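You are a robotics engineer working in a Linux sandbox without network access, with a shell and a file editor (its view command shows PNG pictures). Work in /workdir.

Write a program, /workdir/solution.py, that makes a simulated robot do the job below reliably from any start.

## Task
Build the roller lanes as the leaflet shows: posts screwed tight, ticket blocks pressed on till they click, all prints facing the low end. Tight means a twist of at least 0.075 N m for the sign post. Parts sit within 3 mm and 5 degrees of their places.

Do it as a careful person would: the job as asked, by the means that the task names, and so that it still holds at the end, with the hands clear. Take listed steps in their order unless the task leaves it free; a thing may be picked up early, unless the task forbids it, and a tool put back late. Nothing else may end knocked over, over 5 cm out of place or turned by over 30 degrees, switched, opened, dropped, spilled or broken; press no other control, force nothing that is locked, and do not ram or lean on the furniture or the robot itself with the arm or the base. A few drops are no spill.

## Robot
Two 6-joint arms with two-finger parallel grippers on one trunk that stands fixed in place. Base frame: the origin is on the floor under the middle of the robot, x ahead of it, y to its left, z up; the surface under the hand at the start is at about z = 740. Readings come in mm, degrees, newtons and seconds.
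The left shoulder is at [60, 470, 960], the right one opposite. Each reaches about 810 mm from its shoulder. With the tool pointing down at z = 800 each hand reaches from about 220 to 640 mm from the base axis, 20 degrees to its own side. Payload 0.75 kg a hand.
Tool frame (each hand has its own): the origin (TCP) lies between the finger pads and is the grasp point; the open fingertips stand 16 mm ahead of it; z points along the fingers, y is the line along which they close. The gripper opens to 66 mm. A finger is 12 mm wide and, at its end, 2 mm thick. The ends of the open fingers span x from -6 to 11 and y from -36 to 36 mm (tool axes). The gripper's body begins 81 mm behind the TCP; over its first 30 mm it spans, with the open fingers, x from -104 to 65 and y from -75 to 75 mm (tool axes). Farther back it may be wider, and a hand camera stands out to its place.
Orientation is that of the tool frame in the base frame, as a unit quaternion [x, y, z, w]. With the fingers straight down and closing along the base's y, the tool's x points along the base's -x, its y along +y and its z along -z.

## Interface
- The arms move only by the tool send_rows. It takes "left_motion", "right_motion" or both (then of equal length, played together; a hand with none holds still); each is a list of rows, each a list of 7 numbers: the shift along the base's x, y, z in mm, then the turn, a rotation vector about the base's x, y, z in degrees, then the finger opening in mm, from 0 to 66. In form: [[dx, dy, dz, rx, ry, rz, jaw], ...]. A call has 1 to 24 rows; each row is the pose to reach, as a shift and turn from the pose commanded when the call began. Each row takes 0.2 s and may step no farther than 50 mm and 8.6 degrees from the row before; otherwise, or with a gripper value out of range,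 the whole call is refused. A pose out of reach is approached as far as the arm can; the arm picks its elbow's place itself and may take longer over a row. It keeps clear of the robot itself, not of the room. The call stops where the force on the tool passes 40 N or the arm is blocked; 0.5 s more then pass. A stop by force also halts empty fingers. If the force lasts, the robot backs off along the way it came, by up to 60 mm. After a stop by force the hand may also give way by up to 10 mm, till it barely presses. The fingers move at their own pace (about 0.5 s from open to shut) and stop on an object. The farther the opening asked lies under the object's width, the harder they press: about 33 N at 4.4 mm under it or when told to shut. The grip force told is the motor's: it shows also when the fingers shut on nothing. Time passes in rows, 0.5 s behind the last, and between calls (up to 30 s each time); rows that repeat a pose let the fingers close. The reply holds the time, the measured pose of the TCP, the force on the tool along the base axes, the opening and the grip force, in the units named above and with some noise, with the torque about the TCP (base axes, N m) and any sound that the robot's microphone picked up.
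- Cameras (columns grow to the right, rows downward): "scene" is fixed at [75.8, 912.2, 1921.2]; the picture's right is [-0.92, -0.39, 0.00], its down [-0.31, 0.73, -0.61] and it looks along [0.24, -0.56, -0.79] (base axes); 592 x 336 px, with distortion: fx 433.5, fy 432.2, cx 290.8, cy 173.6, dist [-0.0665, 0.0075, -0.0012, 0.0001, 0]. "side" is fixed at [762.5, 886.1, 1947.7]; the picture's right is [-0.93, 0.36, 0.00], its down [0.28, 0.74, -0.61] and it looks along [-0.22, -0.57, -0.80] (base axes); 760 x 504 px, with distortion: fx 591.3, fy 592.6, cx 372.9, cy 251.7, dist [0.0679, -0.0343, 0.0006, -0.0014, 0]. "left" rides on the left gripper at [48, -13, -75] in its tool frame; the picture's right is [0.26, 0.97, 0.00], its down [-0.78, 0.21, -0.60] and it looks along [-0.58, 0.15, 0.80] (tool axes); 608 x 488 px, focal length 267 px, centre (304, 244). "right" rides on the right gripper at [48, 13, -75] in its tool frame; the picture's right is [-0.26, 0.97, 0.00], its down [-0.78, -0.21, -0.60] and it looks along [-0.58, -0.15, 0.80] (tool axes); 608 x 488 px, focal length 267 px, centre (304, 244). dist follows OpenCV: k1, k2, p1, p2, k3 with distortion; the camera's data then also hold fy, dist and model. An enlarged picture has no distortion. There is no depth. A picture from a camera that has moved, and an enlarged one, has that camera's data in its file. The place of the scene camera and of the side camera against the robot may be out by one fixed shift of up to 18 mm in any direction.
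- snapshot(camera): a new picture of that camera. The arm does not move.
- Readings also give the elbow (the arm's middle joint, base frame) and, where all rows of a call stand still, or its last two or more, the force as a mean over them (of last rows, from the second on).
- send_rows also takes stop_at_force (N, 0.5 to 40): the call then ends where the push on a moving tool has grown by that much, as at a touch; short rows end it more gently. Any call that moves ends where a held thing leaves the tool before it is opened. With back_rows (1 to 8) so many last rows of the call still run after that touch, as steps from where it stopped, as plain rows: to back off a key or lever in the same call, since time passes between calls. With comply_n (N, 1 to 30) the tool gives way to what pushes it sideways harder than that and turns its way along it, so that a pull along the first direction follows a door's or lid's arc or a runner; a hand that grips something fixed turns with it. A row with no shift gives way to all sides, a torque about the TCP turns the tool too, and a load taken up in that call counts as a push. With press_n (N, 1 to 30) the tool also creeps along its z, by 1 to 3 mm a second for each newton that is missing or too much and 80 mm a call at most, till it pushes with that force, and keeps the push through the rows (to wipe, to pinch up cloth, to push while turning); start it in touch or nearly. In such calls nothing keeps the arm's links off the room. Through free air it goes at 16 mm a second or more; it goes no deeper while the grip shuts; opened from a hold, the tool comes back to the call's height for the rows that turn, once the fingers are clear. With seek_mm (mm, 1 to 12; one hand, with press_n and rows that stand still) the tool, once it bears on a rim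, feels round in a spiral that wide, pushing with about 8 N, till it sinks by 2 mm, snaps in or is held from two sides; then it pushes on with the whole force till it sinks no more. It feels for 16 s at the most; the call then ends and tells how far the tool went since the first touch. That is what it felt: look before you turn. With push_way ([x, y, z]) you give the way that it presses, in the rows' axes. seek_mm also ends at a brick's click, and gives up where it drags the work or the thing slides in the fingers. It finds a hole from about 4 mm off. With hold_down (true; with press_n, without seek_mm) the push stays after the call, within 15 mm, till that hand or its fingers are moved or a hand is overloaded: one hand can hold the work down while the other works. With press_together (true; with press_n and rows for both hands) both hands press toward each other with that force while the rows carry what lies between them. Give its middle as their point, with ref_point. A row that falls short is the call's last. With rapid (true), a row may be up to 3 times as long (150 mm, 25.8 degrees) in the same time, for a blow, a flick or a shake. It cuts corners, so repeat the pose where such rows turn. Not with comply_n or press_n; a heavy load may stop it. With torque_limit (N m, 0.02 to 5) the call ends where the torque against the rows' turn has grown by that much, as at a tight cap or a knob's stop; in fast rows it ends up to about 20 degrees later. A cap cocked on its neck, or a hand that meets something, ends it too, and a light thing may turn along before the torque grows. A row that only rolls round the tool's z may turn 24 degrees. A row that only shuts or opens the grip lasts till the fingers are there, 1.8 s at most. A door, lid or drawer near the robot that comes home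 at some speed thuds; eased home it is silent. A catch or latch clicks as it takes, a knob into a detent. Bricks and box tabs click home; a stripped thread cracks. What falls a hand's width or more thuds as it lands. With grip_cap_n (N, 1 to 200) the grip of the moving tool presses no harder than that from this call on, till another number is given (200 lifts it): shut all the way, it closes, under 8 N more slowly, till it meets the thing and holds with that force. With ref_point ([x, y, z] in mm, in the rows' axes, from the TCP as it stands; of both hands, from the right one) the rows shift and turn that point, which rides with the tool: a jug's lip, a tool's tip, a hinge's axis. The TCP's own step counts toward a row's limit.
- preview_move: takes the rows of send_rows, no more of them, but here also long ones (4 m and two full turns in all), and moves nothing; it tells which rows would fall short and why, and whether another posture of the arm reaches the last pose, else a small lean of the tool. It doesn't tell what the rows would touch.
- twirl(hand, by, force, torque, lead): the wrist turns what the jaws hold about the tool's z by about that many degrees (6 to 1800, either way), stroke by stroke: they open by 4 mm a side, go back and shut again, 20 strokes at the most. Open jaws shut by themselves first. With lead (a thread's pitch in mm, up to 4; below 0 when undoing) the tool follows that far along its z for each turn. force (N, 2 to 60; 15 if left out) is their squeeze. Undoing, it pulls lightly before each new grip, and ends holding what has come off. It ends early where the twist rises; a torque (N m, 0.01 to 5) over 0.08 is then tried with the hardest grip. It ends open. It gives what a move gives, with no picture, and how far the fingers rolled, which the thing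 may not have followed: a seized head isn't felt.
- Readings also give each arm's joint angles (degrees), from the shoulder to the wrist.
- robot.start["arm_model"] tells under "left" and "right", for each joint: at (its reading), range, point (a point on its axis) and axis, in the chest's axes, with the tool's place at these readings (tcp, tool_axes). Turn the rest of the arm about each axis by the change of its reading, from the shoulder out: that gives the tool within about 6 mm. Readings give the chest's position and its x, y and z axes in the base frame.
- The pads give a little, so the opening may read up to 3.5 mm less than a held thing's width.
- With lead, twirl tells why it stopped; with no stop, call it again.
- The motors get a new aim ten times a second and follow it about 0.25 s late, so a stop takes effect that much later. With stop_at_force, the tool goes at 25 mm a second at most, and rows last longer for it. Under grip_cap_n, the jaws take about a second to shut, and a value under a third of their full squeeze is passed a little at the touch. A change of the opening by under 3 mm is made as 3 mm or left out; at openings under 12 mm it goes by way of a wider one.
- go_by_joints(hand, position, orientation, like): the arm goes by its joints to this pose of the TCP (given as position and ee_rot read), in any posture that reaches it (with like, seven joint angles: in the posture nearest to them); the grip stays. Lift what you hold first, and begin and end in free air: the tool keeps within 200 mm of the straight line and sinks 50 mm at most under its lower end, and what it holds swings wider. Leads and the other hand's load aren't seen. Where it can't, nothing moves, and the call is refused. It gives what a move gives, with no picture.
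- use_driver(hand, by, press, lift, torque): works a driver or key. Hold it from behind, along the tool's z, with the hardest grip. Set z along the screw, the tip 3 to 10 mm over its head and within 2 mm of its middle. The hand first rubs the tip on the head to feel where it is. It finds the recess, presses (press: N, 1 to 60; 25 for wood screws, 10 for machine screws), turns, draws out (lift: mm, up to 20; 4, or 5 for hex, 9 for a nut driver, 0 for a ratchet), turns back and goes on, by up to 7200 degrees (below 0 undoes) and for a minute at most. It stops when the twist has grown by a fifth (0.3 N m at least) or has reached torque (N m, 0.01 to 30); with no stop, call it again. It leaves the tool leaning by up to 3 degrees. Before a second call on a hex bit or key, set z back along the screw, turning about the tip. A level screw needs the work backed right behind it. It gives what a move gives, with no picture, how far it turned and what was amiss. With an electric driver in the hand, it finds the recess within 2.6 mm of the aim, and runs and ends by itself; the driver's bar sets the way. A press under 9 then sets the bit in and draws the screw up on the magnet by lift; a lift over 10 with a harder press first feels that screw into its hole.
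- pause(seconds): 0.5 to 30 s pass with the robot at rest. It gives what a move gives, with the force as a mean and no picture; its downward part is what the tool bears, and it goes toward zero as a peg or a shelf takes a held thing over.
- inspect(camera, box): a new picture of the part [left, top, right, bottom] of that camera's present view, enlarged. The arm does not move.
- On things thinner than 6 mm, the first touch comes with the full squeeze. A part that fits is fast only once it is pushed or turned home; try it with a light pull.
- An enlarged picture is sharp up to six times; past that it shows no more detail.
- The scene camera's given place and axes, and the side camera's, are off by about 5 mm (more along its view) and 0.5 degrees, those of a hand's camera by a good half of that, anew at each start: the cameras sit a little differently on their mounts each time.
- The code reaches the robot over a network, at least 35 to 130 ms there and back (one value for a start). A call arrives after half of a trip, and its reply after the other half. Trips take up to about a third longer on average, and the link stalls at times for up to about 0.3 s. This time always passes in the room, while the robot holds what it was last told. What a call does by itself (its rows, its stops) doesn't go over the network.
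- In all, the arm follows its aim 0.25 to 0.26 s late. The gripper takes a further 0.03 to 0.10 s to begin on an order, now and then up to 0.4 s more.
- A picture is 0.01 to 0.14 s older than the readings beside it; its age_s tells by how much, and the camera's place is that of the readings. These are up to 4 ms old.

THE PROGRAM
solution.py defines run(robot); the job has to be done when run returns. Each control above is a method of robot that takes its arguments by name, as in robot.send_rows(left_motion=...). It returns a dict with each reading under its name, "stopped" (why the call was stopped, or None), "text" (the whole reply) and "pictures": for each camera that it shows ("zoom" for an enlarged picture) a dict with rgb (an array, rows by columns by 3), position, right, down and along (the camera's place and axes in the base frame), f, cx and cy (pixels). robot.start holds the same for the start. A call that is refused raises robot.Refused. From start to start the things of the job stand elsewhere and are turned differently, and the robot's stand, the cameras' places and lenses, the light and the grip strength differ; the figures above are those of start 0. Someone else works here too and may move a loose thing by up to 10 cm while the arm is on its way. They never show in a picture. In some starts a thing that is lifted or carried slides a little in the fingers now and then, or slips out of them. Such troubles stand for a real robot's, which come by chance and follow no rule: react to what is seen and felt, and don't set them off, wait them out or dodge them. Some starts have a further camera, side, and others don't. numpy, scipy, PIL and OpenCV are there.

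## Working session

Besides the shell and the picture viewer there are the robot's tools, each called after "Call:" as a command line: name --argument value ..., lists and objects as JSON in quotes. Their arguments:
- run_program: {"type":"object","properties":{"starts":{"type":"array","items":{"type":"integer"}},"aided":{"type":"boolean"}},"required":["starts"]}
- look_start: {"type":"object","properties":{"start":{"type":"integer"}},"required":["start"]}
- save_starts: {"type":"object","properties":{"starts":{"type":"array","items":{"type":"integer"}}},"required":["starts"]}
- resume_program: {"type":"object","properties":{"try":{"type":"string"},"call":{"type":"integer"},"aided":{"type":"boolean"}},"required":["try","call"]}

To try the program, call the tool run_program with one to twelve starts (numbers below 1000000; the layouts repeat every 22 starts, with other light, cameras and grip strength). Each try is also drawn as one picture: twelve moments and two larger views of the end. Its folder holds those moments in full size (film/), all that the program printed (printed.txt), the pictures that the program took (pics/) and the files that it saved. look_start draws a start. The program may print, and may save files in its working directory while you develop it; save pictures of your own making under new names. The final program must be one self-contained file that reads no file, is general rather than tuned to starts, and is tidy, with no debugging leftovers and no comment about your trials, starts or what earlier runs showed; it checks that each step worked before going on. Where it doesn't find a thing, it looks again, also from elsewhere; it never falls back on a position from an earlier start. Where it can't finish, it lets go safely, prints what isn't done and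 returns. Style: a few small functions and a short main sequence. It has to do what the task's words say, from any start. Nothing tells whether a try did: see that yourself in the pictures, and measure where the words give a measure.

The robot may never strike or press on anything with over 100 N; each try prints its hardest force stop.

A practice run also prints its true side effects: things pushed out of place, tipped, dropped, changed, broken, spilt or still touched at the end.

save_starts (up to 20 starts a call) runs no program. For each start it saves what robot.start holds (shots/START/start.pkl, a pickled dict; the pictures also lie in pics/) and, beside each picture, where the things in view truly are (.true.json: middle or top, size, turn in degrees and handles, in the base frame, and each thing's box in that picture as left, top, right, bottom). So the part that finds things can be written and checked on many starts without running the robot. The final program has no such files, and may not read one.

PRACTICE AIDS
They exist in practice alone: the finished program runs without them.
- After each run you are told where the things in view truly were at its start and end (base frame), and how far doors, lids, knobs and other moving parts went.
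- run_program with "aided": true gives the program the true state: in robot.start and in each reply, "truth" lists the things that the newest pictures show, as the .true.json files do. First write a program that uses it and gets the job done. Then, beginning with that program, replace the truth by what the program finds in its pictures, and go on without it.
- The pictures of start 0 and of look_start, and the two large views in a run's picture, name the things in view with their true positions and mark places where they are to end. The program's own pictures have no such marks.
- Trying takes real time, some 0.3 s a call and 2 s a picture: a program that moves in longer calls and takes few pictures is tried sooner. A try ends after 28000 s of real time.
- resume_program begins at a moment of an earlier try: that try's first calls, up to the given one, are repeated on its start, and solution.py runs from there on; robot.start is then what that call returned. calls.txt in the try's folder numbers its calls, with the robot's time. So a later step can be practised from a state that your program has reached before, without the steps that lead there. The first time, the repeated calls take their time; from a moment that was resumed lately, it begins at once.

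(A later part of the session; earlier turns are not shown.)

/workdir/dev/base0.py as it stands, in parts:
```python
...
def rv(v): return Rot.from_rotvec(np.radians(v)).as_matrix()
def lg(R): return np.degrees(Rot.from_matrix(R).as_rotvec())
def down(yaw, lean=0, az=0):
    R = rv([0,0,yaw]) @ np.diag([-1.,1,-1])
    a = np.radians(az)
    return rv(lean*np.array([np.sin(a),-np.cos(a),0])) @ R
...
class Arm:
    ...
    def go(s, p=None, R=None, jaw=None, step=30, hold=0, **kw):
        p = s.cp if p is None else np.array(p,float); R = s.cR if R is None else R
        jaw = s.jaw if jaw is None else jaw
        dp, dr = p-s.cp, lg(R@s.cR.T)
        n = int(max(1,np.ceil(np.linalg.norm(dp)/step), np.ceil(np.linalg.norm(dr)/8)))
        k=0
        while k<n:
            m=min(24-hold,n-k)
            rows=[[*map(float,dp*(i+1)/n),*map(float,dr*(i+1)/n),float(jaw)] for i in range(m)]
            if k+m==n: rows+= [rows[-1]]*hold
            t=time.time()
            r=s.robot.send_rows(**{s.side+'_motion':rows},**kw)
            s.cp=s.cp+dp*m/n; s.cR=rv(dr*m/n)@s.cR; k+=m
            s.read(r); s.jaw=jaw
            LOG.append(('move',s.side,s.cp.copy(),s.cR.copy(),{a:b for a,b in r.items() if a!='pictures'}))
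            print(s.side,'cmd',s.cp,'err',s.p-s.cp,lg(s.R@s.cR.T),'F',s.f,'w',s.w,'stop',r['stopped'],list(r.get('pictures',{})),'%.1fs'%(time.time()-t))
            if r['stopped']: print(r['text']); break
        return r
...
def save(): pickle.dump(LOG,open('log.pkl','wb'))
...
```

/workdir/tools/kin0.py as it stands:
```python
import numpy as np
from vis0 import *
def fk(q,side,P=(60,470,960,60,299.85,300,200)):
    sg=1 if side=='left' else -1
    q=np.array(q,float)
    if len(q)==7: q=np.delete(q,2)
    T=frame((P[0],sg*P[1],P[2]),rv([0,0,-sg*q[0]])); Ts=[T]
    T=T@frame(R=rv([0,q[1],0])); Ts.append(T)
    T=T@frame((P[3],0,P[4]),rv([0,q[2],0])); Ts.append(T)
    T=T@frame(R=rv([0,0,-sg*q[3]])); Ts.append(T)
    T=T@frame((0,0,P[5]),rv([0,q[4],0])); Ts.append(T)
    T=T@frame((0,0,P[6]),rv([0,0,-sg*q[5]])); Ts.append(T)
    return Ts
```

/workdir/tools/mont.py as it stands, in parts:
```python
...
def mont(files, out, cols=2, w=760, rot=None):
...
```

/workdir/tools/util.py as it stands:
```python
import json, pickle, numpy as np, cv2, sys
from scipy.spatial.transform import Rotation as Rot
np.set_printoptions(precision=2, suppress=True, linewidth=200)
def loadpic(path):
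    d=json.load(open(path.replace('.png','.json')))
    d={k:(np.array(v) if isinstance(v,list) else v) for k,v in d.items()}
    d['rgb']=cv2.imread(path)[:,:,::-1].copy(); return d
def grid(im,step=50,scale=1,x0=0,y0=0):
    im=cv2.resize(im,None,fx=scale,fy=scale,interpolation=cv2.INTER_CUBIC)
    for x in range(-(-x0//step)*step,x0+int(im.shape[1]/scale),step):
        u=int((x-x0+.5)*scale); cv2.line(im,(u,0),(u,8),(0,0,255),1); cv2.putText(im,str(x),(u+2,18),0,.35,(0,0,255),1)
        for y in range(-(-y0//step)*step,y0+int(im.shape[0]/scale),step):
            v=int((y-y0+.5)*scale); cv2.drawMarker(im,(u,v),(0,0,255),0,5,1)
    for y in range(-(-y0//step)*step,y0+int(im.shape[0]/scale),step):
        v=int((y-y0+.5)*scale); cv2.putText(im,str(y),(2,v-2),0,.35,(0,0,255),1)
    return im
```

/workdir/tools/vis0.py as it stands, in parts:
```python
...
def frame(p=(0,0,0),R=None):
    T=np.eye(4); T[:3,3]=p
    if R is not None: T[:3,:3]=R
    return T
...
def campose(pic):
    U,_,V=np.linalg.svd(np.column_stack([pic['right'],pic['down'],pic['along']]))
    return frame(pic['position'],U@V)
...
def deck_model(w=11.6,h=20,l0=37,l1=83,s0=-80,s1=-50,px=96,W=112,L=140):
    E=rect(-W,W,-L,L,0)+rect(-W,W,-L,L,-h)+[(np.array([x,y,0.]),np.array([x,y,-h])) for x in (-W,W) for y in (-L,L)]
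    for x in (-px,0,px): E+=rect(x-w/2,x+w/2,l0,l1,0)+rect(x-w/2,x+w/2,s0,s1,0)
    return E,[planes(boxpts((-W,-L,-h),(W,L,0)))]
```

View /workdir/tmp/m.png

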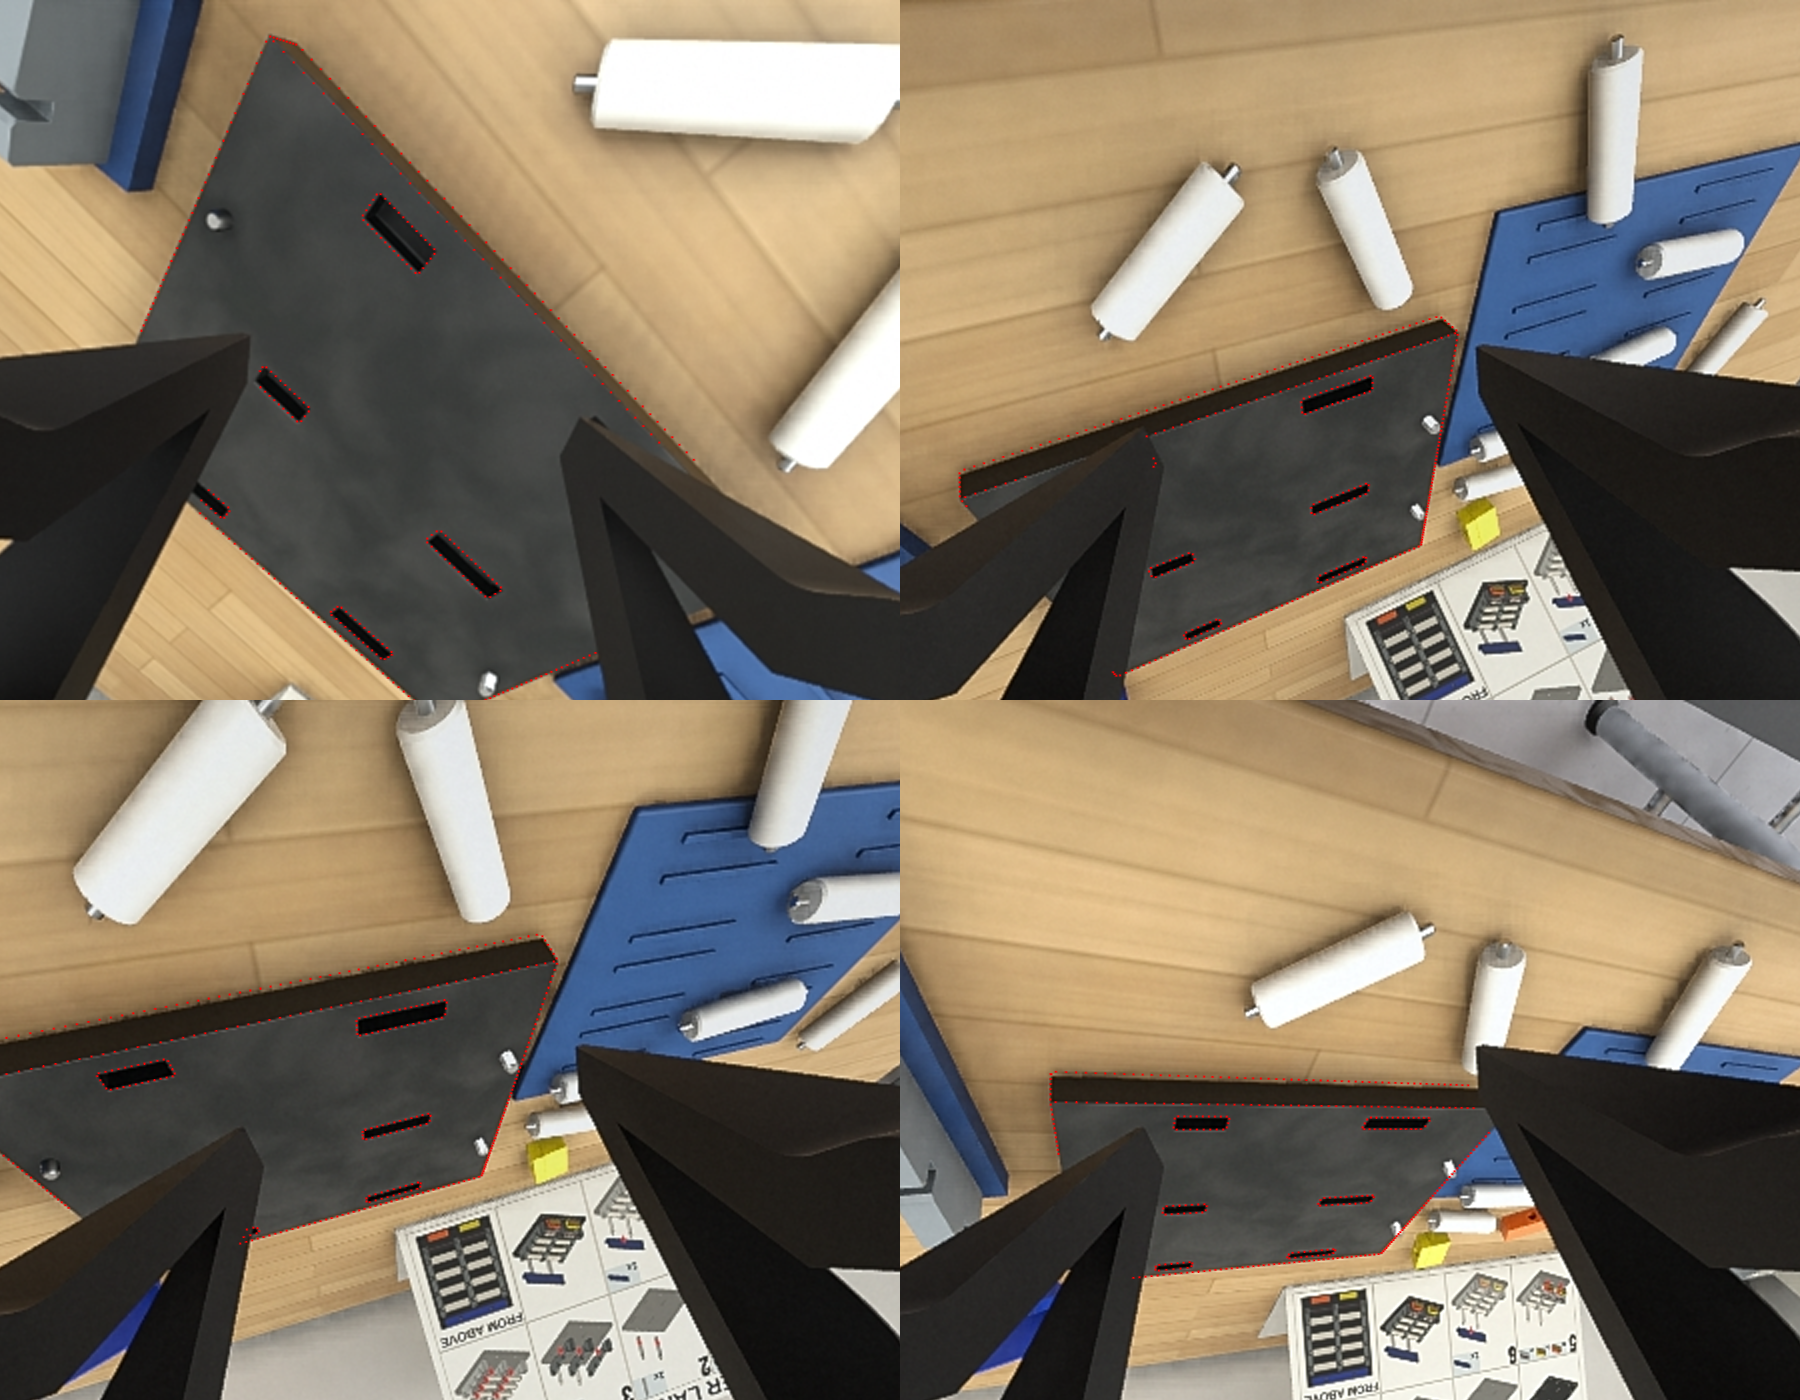

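```bash
cd /workdir; cat > tools/t3.py <<'EOF'
import sys; sys.path.insert(0,'/workdir/tools')
from util import *; from kin0 import *
from scipy.optimize import least_squares
LOGS={s:pickle.load(open(f'runs/005_start{s}/log.pkl','rb')) for s in (0,2)}
masks=pickle.load(open('tmp/masks.pkl','rb')); res=pickle.load(open('tmp/res2.pkl','rb'))
pics=[l for s in (0,2) for l in LOGS[s] if l[0]=='pic']
imgs=[Img(l[5],masks[l[1]]) for l in pics]
th=np.array([11.6,18,37,83,-80,-50,96,112,140.])
nb=7
for it in range(4):
    E,S=deck_model(*th); A=np.eye(nb)*1e-3; b=np.zeros(nb); ee=[]
    for d,img in zip(res,imgs):
        T,sc,info=fit(img,d['T'],E,S,ranges=(3,2,2),prior=(5,5,5,1,1,1)); d.update(T=T,sc=sc,info=info)
        I=info['I']; Ea=np.array(E); t=np.linalg.norm(info['P']-Ea[I,0],axis=1)/np.linalg.norm(Ea[I,1]-Ea[I,0],axis=1)
        K=[]
        for k in range(nb):
            t2=th.copy(); t2[k]+=1; Eb=np.array(deck_model(*t2)[0]); dP=Eb[I,0]+t[:,None]*(Eb[I,1]-Eb[I,0])-info['P']
            K.append((dP*info['J'][:,:3]).sum(1))
        K=np.array(K).T; J=info['J']; w=info['w']; Hi=np.linalg.inv((J.T*w)@J); B=(K.T*w)@J
        A+=(K.T*w)@K-B@Hi@B.T; b+=(K.T*w)@info['e']-B@Hi@((J.T*w)@info['e']); ee.append(np.median(abs(info['e'])))
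    th[:nb]+=np.linalg.solve(A,b); print(th,np.mean([d['sc'] for d in res]),np.mean(ee))
pickle.dump(res,open('tmp/res3.pkl','wb'))
EOF
python3 tools/t3.py
cat > tools/t4.py <<'EOF'
import sys; sys.path.insert(0,'/workdir/tools')
from util import *; from kin0 import *
from scipy.optimize import least_squares
res=pickle.load(open('tmp/res3.pkl','rb'))
def grav(q,side):
    Ts=fk(q,side); sh=Ts[1][:3,3]; el=Ts[2][:3,3]; wr=Ts[4][:3,3]; tcp=Ts[5][:3,3]
    cs=[(.5*(sh+el),.8,1),(.5*(el+wr),.7,3),(wr+.45*(tcp-wr),.9,5)]
    sg=1 if side=='left' else -1
    ax=[-sg*Ts[0][:3,2],Ts[1][:3,1],Ts[2][:3,1],-sg*Ts[3][:3,2],Ts[4][:3,1],-sg*Ts[5][:3,2]]
    return np.array([sum(np.cross(c-Ts[j][:3,3],[0,0,-9.81*m])@ax[j] for c,m,l in cs if l>=j)/1000 for j in range(6)])
for mode in ('off','grav','grav+back','grav+back+gain'):
 print(mode)
 for s,(x,y,yaw) in ((0,(496,57,3)),(2,(530,-9,-89))):
  rs=[d for d in res if d['s']==s]
  for i,d in enumerate(rs):
    d['q']=np.delete(d['r'][d['side']+'_joint angles'],2); d['g']=grav(d['q'],d['side'])
    d['b']=np.sign(d['q']-(rs[i-1]['q'] if i%16 else d['q']))
    d['X']=np.mean([inv(e['Tt'])@e['Tcr'] for e in rs if e['side']==d['side']],0)
    d['L']=np.linalg.cholesky(np.linalg.inv(np.linalg.inv(d['info']['H'])*.5**2*4+np.eye(6)*np.array([.3,.3,.3,.06,.06,.06])**2)).T
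  def pred(P,d):
    side=d['side']; p=P[3:33] if side=='left' else P[33:]
    dq=p[:6]+('grav' in mode)*p[12:18]*d['g']+('back' in mode)*p[18:24]*d['b']+('gain' in mode)*p[24:30]*(d['q']-[45,30,70,0,60,0])/100
    return fk(d['q']+dq,side)[-1]@inv(fk(d['q'],side)[-1])@d['Tcr']@frame(p[6:9],rv(p[9:12]))
  def f(P,raw=False):
    D=frame((x+P[0],y+P[1],758),rv([0,0,yaw+P[2]])); o=[]
    for d in rs:
        X=inv(d['T'])@inv(pred(P,d))@D; v=np.r_[X[:3,3],lg(X[:3,:3])]; o.append(v if raw else d['L']@v)
    if raw: return np.array(o)
    pr=np.r_[[5]*6,[3]*3,[.3]*3,[.5]*6,[.3]*6,[2]*6]
    return np.r_[np.concatenate(o),P[:3]/.3,P[3:33]/pr,P[33:]/pr]
  r=least_squares(f,np.zeros(63),loss='soft_l1'); P=r.x
  print(s,'cost %.1f'%r.cost,P[:3],'rms',f(P,True).std(0))
  for p in (P[3:33],P[33:]): print('    ',p[:6],p[6:9],p[9:12],p[12:18] if 'grav' in mode else '',p[18:24] if 'back' in mode else '',p[24:] if 'gain' in mode else '')
print(rs[0]['g'])
EOF
python3 tools/t4.py
```

```text
[ 10.88  17.4   37.65  82.57 -79.58 -50.65  96.   112.   140.  ] 0.9372146061277755 0.19065890409190828
[ 10.61  17.14  37.85  82.43 -79.46 -50.81  96.02 112.   140.  ] 0.9674791310834284 0.13764128166296702
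[ 10.49  17.05  37.93  82.38 -79.4  -50.87  96.03 112.   140.  ] 0.9715330515129466 0.1213743915152927
[ 10.44  17.01  37.97  82.35 -79.38 -50.9   96.04 112.   140.  ] 0.9728277222646308 0.11952419623926899
off
0 cost 56.2 [-0.21  4.84 -0.  ] rms [0.37 0.31 0.27 0.09 0.07 0.07]
     [ 0.74  0.62 -0.4  -3.7   1.33  0.82] [-1.    0.69 -5.94] [-0.05 -0.07 -0.02]   
     [ 2.05  0.25 -0.28 -3.59 -1.94 -0.53] [ 1.57 -2.95 -4.85] [-0.05  0.08  0.06]   
2 cost 84.2 [-0.11 -1.27 -1.01] rms [0.43 0.48 0.44 0.14 0.23 0.09]
     [ 0.39  0.3   0.08 -0.92 -0.78  0.33] [ 0.38 -0.02 -0.82] [ 0.07 -0.09 -0.05]   
     [-2.29 -0.31  0.3   4.88  2.16  0.49] [ 2.29 -3.09  2.99] [0.01 0.02 0.02]   
grav
0 cost 46.7 [-0.04  4.13 -0.05] rms [0.38 0.22 0.24 0.09 0.07 0.07]
     [ 0.78  1.01 -0.38 -3.7   1.4   0.8 ] [-0.98  0.53 -5.46] [-0.05 -0.07 -0.03] [ 0.   -0.04 -0.06  0.23  0.25 -0.  ]  
     [ 2.    0.4  -1.11 -3.61 -1.93 -0.53] [ 1.68 -3.25 -4.72] [-0.06  0.09  0.06] [-0.   -0.03  0.25  0.27  0.03  0.  ]  
2 cost 79.4 [-0.02 -0.36 -0.97] rms [0.47 0.46 0.43 0.15 0.23 0.09]
     [ 0.33  0.05  0.35 -0.92 -0.78  0.32] [ 0.4  -0.1  -0.85] [ 0.08 -0.08 -0.05] [ 0.    0.02 -0.04  0.23 -0.05  0.  ]  
     [-2.23 -0.09  0.8   4.88  2.17  0.51] [ 2.31 -2.54  2.59] [0.03 0.03 0.02] [ 0.   -0.   -0.19 -0.33  0.03  0.  ]  
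grav+back
0 cost 43.2 [-0.07  4.   -0.06] rms [0.37 0.18 0.25 0.09 0.07 0.07]
     [ 0.79  1.02 -0.34 -3.7   1.4   0.81] [-0.99  0.59 -5.51] [-0.05 -0.07 -0.02] [ 0.   -0.04 -0.07  0.18  0.24 -0.  ] [-0.   -0.    0.   -0.01  0.    0.  ] 
     [ 1.99  0.27 -0.93 -3.6  -1.94 -0.52] [ 1.71 -3.47 -4.57] [-0.06  0.08  0.05] [-0.   -0.02  0.21  0.08  0.11  0.  ] [ 0.02 -0.02 -0.   -0.01  0.03  0.03] 
2 cost 72.3 [ 0.02 -0.48 -0.99] rms [0.42 0.48 0.44 0.14 0.23 0.09]
     [ 0.36  0.17  0.35 -0.95 -0.83  0.32] [ 0.52 -0.18 -0.84] [ 0.05 -0.09 -0.06] [-0.    0.01 -0.04  0.06 -0.02  0.  ] [-0.04  0.02  0.05 -0.06  0.07 -0.06] 
     [-2.25 -0.1   0.66  4.88  2.16  0.52] [ 2.32 -2.47  2.48] [0.03 0.03 0.02] [-0.   -0.   -0.15 -0.32 -0.04 -0.  ] [-0.   -0.02 -0.03  0.01 -0.03  0.01] 
grav+back+gain
0 cost 33.7 [-0.01  0.97 -0.19] rms [0.32 0.17 0.29 0.1  0.09 0.06]
     [ 0.98  1.2  -2.19 -3.69  1.56  0.85] [-1.19  1.24 -6.43] [-0.05 -0.07 -0.02] [-0.    0.01  0.23  0.02  0.13 -0.  ] [ 0.   -0.01 -0.01  0.    0.    0.01] [-0.42  0.18  0.94 -0.16  0.5  -0.1 ]
     [ 1.8  -0.25  0.6  -3.6  -2.07 -0.51] [ 1.57 -4.02 -3.79] [-0.11  0.08  0.05] [ 0.   -0.02 -0.01 -0.1   0.25  0.  ] [ 0.01 -0.04 -0.04 -0.02  0.01  0.02] [ 0.59 -0.04 -0.43 -0.25 -0.21  0.18]
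2 cost 60.1 [-0.01  0.1  -0.96] rms [0.33 0.39 0.34 0.13 0.23 0.1 ]
     [ 0.34  0.79  1.71 -0.97 -0.94  0.33] [ 0.59 -0.36  0.6 ] [ 0.01 -0.11 -0.08] [ 0.   -0.11 -0.31  0.08  0.2  -0.  ] [-0.05  0.03  0.05 -0.07  0.05 -0.06] [ 0.68  0.42 -0.59  0.36 -0.18  0.11]
     [-2.19 -0.44 -0.19  4.85  2.27  0.54] [ 2.29 -2.43  2.29] [0.03 0.05 0.03] [ 0.    0.06  0.02 -0.31 -0.08 -0.  ] [-0.   -0.    0.01  0.01  0.03 -0.01] [-0.16  0.1   0.66 -0.15  0.24 -0.06]
[ 0.    7.74  4.01 -0.08  0.33  0.  ]
```

```bash
cd /workdir; cat >> tools/kin0.py <<'EOF'
def ik(T,side,flip=False):
    sg=1 if side=='left' else -1
    w=T[:3,3]-200*T[:3,2]-[60,sg*470,960]
    az=np.degrees(np.arctan2(w[1],w[0])); r=np.hypot(w[0],w[1]); d=np.linalg.norm(w)
    a=np.hypot(60,299.85); b=300; al=np.degrees(np.arctan2(60,299.85))
    e=np.degrees(np.arccos(np.clip((d*d-a*a-b*b)/(2*a*b),-1,1)))
    q2=np.degrees(np.arctan2(r,w[2])-np.arctan2(b*np.sin(np.radians(e)),a+b*np.cos(np.radians(e))))-al
    q3=e+al
    M=(rv([0,0,az])@rv([0,q2+q3,0])).T@T[:3,:3]
    q4=np.degrees(np.arctan2(M[1,2],M[0,2])); q5=np.degrees(np.arccos(M[2,2])); q6=np.degrees(np.arctan2(M[2,1],-M[2,0]))
    return np.array([-sg*az,q2,q3,-sg*q4,q5,-sg*q6])
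def axes(q,side):
    Ts=fk(q,side); sg=1 if side=='left' else -1
    return Ts,np.array([-sg*Ts[0][:3,2],Ts[1][:3,1],Ts[2][:3,1],-sg*Ts[3][:3,2],Ts[4][:3,1],-sg*Ts[5][:3,2]])
def Jac(q,side):
    Ts,ax=axes(q,side)
    return np.array([np.r_[np.cross(ax[j],Ts[5][:3,3]-Ts[j][:3,3])/1000,ax[j]] for j in range(6)]).T
def grav(q,side):
    Ts,ax=axes(q,side); sh=Ts[1][:3,3]; el=Ts[2][:3,3]; wr=Ts[4][:3,3]; tcp=Ts[5][:3,3]
    cs=[(.5*(sh+el),.8,1),(.5*(el+wr),.7,3),(wr+.45*(tcp-wr),.9,5)]
    return np.array([sum(np.cross(c-Ts[j][:3,3],[0,0,-9.81*m])@ax[j] for c,m,l in cs if l>=j)/1000 for j in range(6)])
EOF
cat > tools/t5.py <<'EOF'
import sys; sys.path.insert(0,'/workdir/tools')
from util import *; from kin0 import *
L=pickle.load(open('runs/005_start0/log.pkl','rb'))
prev={}
for l in L[:75]:
    if l[0]!='move': continue
    side=l[1]; r=l[4]; q=ik(frame(r[side+'_position'],Rot.from_quat(r[side+'_ee_rot']).as_matrix()),side)
    qc=ik(frame(l[2],l[3]),side); tau=Jac(q,side).T@np.r_[r[side+'_force'],r[side+'_torque']]
    print(side[0],'dq',np.round(q-prev.get(side,q)).astype(int),'lag',qc-q,'tau',tau,'g',grav(q,side)[[1,2,4]]); prev[side]=q
EOF
python3 tools/t5.py
```

```text
r dq [0 0 0 0 0 0] lag [ 0.51 -0.81  1.76 -0.98 -1.04  0.39] tau [ 0.34 -0.31 -2.67  0.27 -1.67  0.01] g [ 2.78  3.68 -0.  ]
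l dq [0 0 0 0 0 0] lag [-0.13 -0.06  0.05  1.17 -0.93 -0.73] tau [-0.06  1.02  3.32 -0.12  2.48  0.03] g [7.77 4.01 0.33]
l dq [ 17   7  -8 -17   4  18] lag [-0.21  0.08 -0.42  1.15 -0.54 -0.71] tau [-0.59  1.43  3.62  0.1   2.62  0.01] g [8.25 3.99 0.31]
l dq [ -1  -6  13   5   4 -17] lag [-0.5  -2.21  0.51  1.1  -0.14 -0.8 ] tau [ 0.36 -0.71 -3.4  -0.02 -2.6  -0.01] g [7.62 3.82 0.17]
l dq [-14  -1  17  12 -25 -26] lag [-0.47  0.57 -0.34  1.2   0.21 -1.31] tau [ 0.62 -1.57 -1.23  0.21 -0.19  0.  ] g [7.39 3.66 0.29]
l dq [  7  22 -44  -7  42   3] lag [-0.1   0.29 -0.59  0.46  0.13 -0.38] tau [-0.05  2.4   4.18  0.02  3.16 -0.01] g [8.92 3.7  0.03]
l dq [  4 -26  46  -5 -30   5] lag [-0.04 -1.95  0.64  0.71 -0.88 -0.53] tau [-0.2  -0.58 -3.38 -0.17 -1.97 -0.02] g [6.92 3.58 0.16]
l dq [ -7   4  -9   3  12 -39] lag [-0.15  0.52 -0.52 -0.14  0.09 -0.18] tau [0.04 0.51 2.53 0.11 1.61 0.05] g [7.27 3.58 0.06]
l dq [ 8  1  0 -2 -2  7] lag [ 0.06  0.83 -0.82  0.03  0.14 -0.03] tau [-0.65 -0.09  0.86 -0.16  0.86  0.01] g [7.35 3.58 0.08]
l dq [-14 -13  17   7  -4 -39] lag [-0.06 -1.57  0.56 -0.23 -0.33  0.1 ] tau [ 0.6  -0.21 -2.83  0.26 -1.73 -0.03] g [6.11 3.53 0.1 ]
l dq [ -8   0  -6  -2  11 -24] lag [-0.01 -0.82  0.01 -0.75 -0.34  0.33] tau [0.27 1.13 2.06 0.12 0.76 0.02] g [6.17 3.6  0.04]
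l dq [-12  27 -32  -1   9 -67] lag [ 0.24 -0.21  0.44 -0.98 -1.69  0.1 ] tau [0.46 1.69 3.75 0.17 2.43 0.02] g [ 8.33  3.61 -0.02]
l dq [ -6 -14  14   5  -5 -23] lag [ 0.16 -2.57  1.7  -0.08 -2.45 -0.1 ] tau [ 0.1  -0.49 -3.68  0.17 -2.64  0.01] g [7.4  3.68 0.05]
l dq [ -4   3   7  17 -25 -28] lag [ 0.1  -0.32  1.77  0.74 -2.86 -0.59] tau [ 0.11 -1.48 -1.31  0.14 -0.25 -0.05] g [7.73 3.74 0.22]
l dq [ 14  16 -38 -23  36  17] lag [ 0.48 -1.27  2.14 -0.59 -2.75  0.43] tau [-0.33  1.96  3.88 -0.1   3.18 -0.01] g [8.83 3.75 0.07]
l dq [ -6 -13  34   5 -34 -10] lag [-0.05 -2.88  2.41  0.02 -3.53  0.02] tau [-0.38 -0.21 -3.35 -0.06 -2.31 -0.02] g [7.95 3.73 0.24]
l dq [  0  -6  -3   0  13 -13] lag [ 0.12 -3.31  1.91  0.06 -2.78 -0.72] tau [-0.21  2.15  1.46 -0.13  0.12  0.01] g [7.58 3.81 0.19]
l dq [-11 -47  37  -4  25  60] lag [ 0.6  -1.69  1.71 -0.7  -1.34  1.08] tau [ 0.12 -0.01 -2.38  0.09 -1.68 -0.01] g [ 2.85  3.66 -0.02]
l dq [ 0 -1  1  0 -1 90] lag [ 0.37 -0.82  1.11 -0.48 -0.75  1.06] tau [ 0.14 -0.14 -2.33  0.11 -1.07  0.  ] g [ 2.78  3.67 -0.01]
r dq [ 44  47 -29   8 -49  73] lag [-0.28  1.58 -1.76  1.65 -0.22 -1.7 ] tau [ 0.09  0.85  3.08 -0.06  1.96  0.03] g [7.66 3.9  0.39]
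r dq [  5  23 -34 -17  16   7] lag [-0.19  1.62 -2.97  0.98  1.07 -0.82] tau [-1.05  1.81  4.12 -0.04  3.15  0.02] g [9.27 3.98 0.33]
r dq [ 10 -22  36 -10  -6   0] lag [-0.1  -1.01 -0.67  0.64  0.16 -0.71] tau [ 0.1   0.03 -3.   -0.19 -2.25  0.02] g [7.5  3.67 0.21]
r dq [ -9  -5   7  18  -9 -37] lag [-0.16 -0.85 -0.37  0.05  0.13 -0.22] tau [-0.03  0.04 -3.06 -0.05 -1.97 -0.03] g [7.1  3.72 0.33]
r dq [  5   9  -9 -24   2  14] lag [ 0.11  1.13 -1.59 -0.05  0.55 -0.01] tau [-1.22  0.6   3.12  0.19  1.92  0.04] g [7.82 3.71 0.25]
r dq [-11   3  -9  18  14 -24] lag [-0.12  1.66 -2.62 -0.35  1.28  0.2 ] tau [-0.11  1.71  4.    0.06  2.39 -0.02] g [8.05 3.73 0.2 ]
r dq [ 22 -16  30 -21  -8  32] lag [ 0.25 -0.24 -0.89  0.01  0.59  0.29] tau [ 0.29 -0.12 -3.06 -0.34 -2.06  0.03] g [6.36 3.34 0.07]
r dq [-21  11 -26  27  14 -42] lag [ 0.12  1.2  -1.28 -0.48  0.29  0.31] tau [ 0.26  1.72  4.25  0.01  2.5  -0.01] g [7.65 3.7  0.14]
r dq [ 10   8  -8 -19   0  13] lag [ 0.52  1.65 -2.48 -0.93  1.41  0.89] tau [-1.17  1.44  3.92  0.23  2.62  0.02] g [8.24 3.73 0.13]
r dq [ -1 -23  41   4 -28   1] lag [ 0.08 -0.73 -0.27 -0.43  0.26  0.64] tau [ 0.38 -0.57 -3.19 -0.2  -1.61 -0.03] g [6.   3.43 0.26]
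r dq [-23  17 -31  19  26 -93] lag [ 0.56  0.33 -0.   -1.68 -1.76  1.21] tau [ 0.22  0.88  3.45 -0.05  2.18  0.01] g [7.69 3.66 0.13]
r dq [  2  -6  22 -24 -33   0] lag [ 0.87 -1.29  1.11 -5.4  -2.13  5.58] tau [ 0.4   0.67 -2.33 -0.09 -1.36  0.  ] g [7.04 3.48 0.33]
r dq [-19   4 -30  24  43 -53] lag [ 0.24 -0.69  1.55 -0.61 -2.81  0.15] tau [0.57 1.25 3.88 0.03 2.58 0.03] g [7.67 3.79 0.13]
r dq [  6  15 -29  -5  24   0] lag [ 0.48 -1.99  4.16 -0.66 -4.47  0.27] tau [-0.69  2.42  4.37 -0.12  3.56 -0.01] g [8.6  3.65 0.  ]
r dq [  7 -11  43 -17 -57  15] lag [ 0.6  -2.05  1.79 -3.03 -3.32  3.16] tau [ 0.22  0.27 -2.76 -0.08 -1.8   0.05] g [7.93 3.69 0.31]
r dq [ -8  10 -33  19  34 -20] lag [ 0.09 -1.01  2.2  -0.26 -3.54 -0.09] tau [1.17 2.02 4.12 0.28 3.11 0.01] g [8.76 3.86 0.18]
r dq [-19 -62  60  -1  17  23] lag [ 0.33 -1.83  2.52 -1.09 -2.49  0.8 ] tau [ 0.39 -0.41 -2.23  0.4  -1.29  0.03] g [ 2.86  3.65 -0.02]
r dq [-1 -2  1  0 -1 90] lag [ 0.88 -0.23  1.51 -0.86 -1.39  0.98] tau [-0.08 -0.3  -2.47 -0.07 -1.13 -0.02] g [ 2.72  3.68 -0.  ]
```

```bash
cd /workdir; sed -i "s/^            print(s.side,'cmd'/            if VERB: print(s.side,'cmd'/; s/^LOG=\[\]/LOG=[]; VERB=False/" dev/base0.py
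(cat dev/base0.py; grep -v "^import\|^from" tools/vis0.py | sed -n '3,7p'; grep -v "^import\|^from" tools/kin0.py) > dev/base1.py
cat dev/base1.py > solution.py; cat >> solution.py <<'EOF'
def run(robot):
    R=Arm(robot,'right')
    R.go(hold=2)
    R.go([430,-150,900],down(0,15,40),hold=2)
    for _ in range(3): R.go()
    q0=ik(frame(R.cp,R.cR),'right')
    for j in range(6):
        for d in [.4,.8,1.2,1.6,2,2.4,2.4,2,1.6,1.2,.8,.4,0,-.4,-.8,-1.2,-1.6,-2,-2,0]:
            q=q0.copy(); q[j]+=d
            T=fk(q,'right')[-1]; R.go(T[:3,3],T[:3,:3])
    save()
EOF
```

```text
(no output)
```

Call:
run_program --starts '[0]'

```text
start 0: the program ran to its end; ended at 104 s after 125 calls; force stops 0; side effects: none; picture: runs/006_start0/film.png
truly, at the start (base frame, mm): lane deck middle [496.0, 57.0, 756.0], turned 3.0 degrees; side rail middle [378.0, -150.0, 778.0], turned -82.0 degrees; side rail middle [384.0, -200.0, 778.0], turned -82.0 degrees; side rail middle [391.0, -249.0, 778.0], turned -82.0 degrees; roller middle [449.0, 361.0, 758.0], turned 100.0 degrees; roller middle [371.0, 379.0, 757.0], turned -94.0 degrees; roller middle [292.0, 271.0, 754.0], turned -159.0 degrees; roller middle [558.0, 278.0, 751.0], turned -99.0 degrees; roller middle [315.0, 132.0, 751.0], turned 27.0 degrees; roller middle [303.0, 34.0, 751.0], turned -51.0 degrees; roller middle [485.0, 506.0, 751.0], turned 159.0 degrees; roller middle [498.0, 278.0, 757.0], turned -90.0 degrees; front stop middle [318.0, -345.0, 774.0], turned -82.0 degrees; front stop middle [368.0, -338.0, 774.0], turned -82.0 degrees; header sign middle [720.0, -166.0, 765.0], turned 127.0 degrees; sign post middle [439.0, -304.0, 815.0], turned -82.0 degrees
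truly, at the end (base frame, mm): lane deck middle [496.0, 57.0, 756.0], turned 3.0 degrees; side rail middle [378.0, -150.0, 778.0], turned -82.0 degrees; side rail middle [384.0, -200.0, 778.0], turned -82.0 degrees; side rail middle [391.0, -249.0, 778.0], turned -82.0 degrees; roller middle [449.0, 361.0, 758.0], turned 100.0 degrees; roller middle [371.0, 379.0, 757.0], turned -94.0 degrees; roller middle [292.0, 271.0, 754.0], turned -159.0 degrees; roller middle [558.0, 278.0, 751.0], turned -99.0 degrees; roller middle [315.0, 132.0, 751.0], turned 27.0 degrees; roller middle [303.0, 34.0, 751.0], turned -51.0 degrees; roller middle [485.0, 506.0, 751.0], turned 159.0 degrees; roller middle [498.0, 278.0, 757.0], turned -90.0 degrees; front stop middle [318.0, -345.0, 774.0], turned -82.0 degrees; front stop middle [368.0, -338.0, 774.0], turned -82.0 degrees; header sign middle [720.0, -166.0, 765.0], turned 127.0 degrees; sign post middle [439.0, -304.0, 815.0], turned -82.0 degrees
```

```bash
cd /workdir; cat > tools/t5.py <<'EOF'
import sys; sys.path.insert(0,'/workdir/tools')
from util import *; from kin0 import *
from PIL import Image, ImageDraw
L=pickle.load(open(sys.argv[1]+'/log.pkl','rb'))
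Q=[];C=[];Q2=[]
for l in L:
    side=l[1]; r=l[4]; Q.append(np.delete(r[side+'_joint angles'],2)); Q2.append(ik(frame(r[side+'_position'],Rot.from_quat(r[side+'_ee_rot']).as_matrix()),side)); C.append(ik(frame(l[2],l[3]),side))
Q,C,Q2=map(np.array,(Q,C,Q2))
print(C[:5]-Q2[:5]); print(L[0][4]['clock'],L[-1][4]['clock'])
for j in range(6):
    s=slice(5+20*j,25+20*j); print(j,'cmd',C[s,j]-C[4,j]); print('  got',Q2[s,j]-C[4,j]); print('  others',(Q2[s]-Q2[s][0]).std(0))
EOF
python3 tools/t5.py runs/006_start0
```

```text
[[-0.01  0.01 -0.02 -0.    0.01 -0.01]
 [ 0.11  0.38 -0.33 -0.47 -0.24  0.47]
 [ 0.16  0.41 -0.44 -0.61 -0.07  0.72]
 [ 0.16  0.41 -0.44 -0.61 -0.07  0.72]
 [ 0.16  0.41 -0.44 -0.61 -0.07  0.72]]
1.2 103.8
0 cmd [ 0.4  0.8  1.2  1.6  2.   2.4  2.4  2.   1.6  1.2  0.8  0.4 -0.  -0.4 -0.8 -1.2 -1.6 -2.  -2.   0. ]
  got [-0.02  0.42  0.71  1.12  1.58  1.94  1.99  1.88  1.58  1.21  0.73  0.36 -0.13 -0.51 -0.95 -1.31 -1.79 -2.24 -2.24 -0.55]
  others [1.34 0.03 0.11 0.06 0.11 0.14]
1 cmd [ 0.4  0.8  1.2  1.6  2.   2.4  2.4  2.   1.6  1.2  0.8  0.4 -0.  -0.4 -0.8 -1.2 -1.6 -2.  -2.  -0. ]
  got [-0.44 -0.37 -0.34  0.02  0.6   1.06  1.08  1.09  1.04  1.06  1.08  1.06  0.7   0.27 -0.21 -0.54 -0.83 -1.26 -1.26 -1.27]
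  others [0.08 0.86 0.04 0.21 0.15 0.26]
2 cmd [ 0.4  0.8  1.2  1.6  2.   2.4  2.4  2.   1.6  1.2  0.8  0.4  0.  -0.4 -0.8 -1.2 -1.6 -2.  -2.   0. ]
  got [ 1.1   1.52  1.64  2.18  2.56  2.74  2.75  2.78  2.78  2.48  2.26  1.84  1.38  0.96  0.4  -0.   -0.37 -0.75 -0.76  0.45]
  others [0.03 0.06 1.19 0.11 0.15 0.18]
3 cmd [ 0.4  0.8  1.2  1.6  2.   2.4  2.4  2.   1.6  1.2  0.8  0.4 -0.  -0.4 -0.8 -1.2 -1.6 -2.  -2.  -0. ]
  got [ 1.03  1.38  1.76  1.92  2.28  2.64  2.79  2.79  2.63  1.88  1.85  1.17  0.94  0.28  0.44 -0.26 -0.22 -1.02 -1.02  0.08]
  others [0.03 0.04 0.12 1.2  0.11 0.16]
4 cmd [ 0.4  0.8  1.2  1.6  2.   2.4  2.4  2.   1.6  1.2  0.8  0.4 -0.  -0.4 -0.8 -1.2 -1.6 -2.  -2.  -0. ]
  got [-0.17  0.48  0.51  1.12  1.22  1.86  1.86  1.92  1.87  1.17  0.57  0.58 -0.2  -0.36 -1.13 -1.12 -1.58 -2.17 -2.25 -0.68]
  others [0.02 0.04 0.06 0.12 1.31 0.09]
5 cmd [ 0.4  0.8  1.2  1.6  2.   2.4  2.4  2.   1.6  1.2  0.8  0.4 -0.  -0.4 -0.8 -1.2 -1.6 -2.  -2.  -0. ]
  got [-0.39 -0.31  0.52  0.52  0.53  1.45  1.58  1.6   1.6   0.8   0.8  -0.14  0.1  -0.6  -0.98 -1.32 -1.93 -1.93 -1.93 -0.96]
  others [0.03 0.02 0.04 0.17 0.17 1.16]
```

```bash
cd /workdir; cat > tools/t6.py <<'EOF'
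import sys; sys.path.insert(0,'/workdir/tools')
from util import *; from vis0 import *; from mont import mont
def project(pic,P):
    C=app(inv(campose(pic)),P); x=C[...,0]/C[...,2]; y=C[...,1]/C[...,2]
    k=pic.get('dist',np.zeros(5)); r=np.minimum(x*x+y*y,2); s=1+k[0]*r+k[1]*r*r
    return np.stack([pic['f']*(x*s+2*k[2]*x*y+k[3]*(r+2*x*x))+pic['cx'],pic.get('fy',pic['f'])*(y*s+k[2]*(r+2*y*y)+2*k[3]*x*y)+pic['cy']],-1)
ims=[]
sc=2.8
X,Y=np.meshgrid(np.arange(950,130,-sc),np.arange(700,-720,-sc),indexing='ij')
for s in range(20):
    st=pickle.load(open(f'shots/{s}/start.pkl','rb')); pic=st['pictures']['side']
    u=project(pic,np.stack([X,Y,0*X+745],-1)).astype(np.float32)
    im=cv2.remap(pic['rgb'][:,:,::-1],u[...,0],u[...,1],cv2.INTER_LINEAR)
    px=lambda x,y:(int((700-y)/sc),int((950-x)/sc))
    for sg in (1,-1):
        cv2.circle(im,px(60,470*sg),int(595/sc),(0,255,0),1); cv2.circle(im,px(60,470*sg),int(730/sc),(0,255,255),1)
    for x in (200,300,400): cv2.line(im,px(x,700),px(x,650),(0,0,255),1); cv2.line(im,px(x,20),px(x,-20),(0,0,255),1)
    cv2.putText(im,str(s),(5,25),0,.8,(0,0,255),2); ims.append(im)
mont(ims,'tmp/m.png',4,ims[0].shape[1])
EOF
python3 tools/t6.py
```

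```text
(no output)
```

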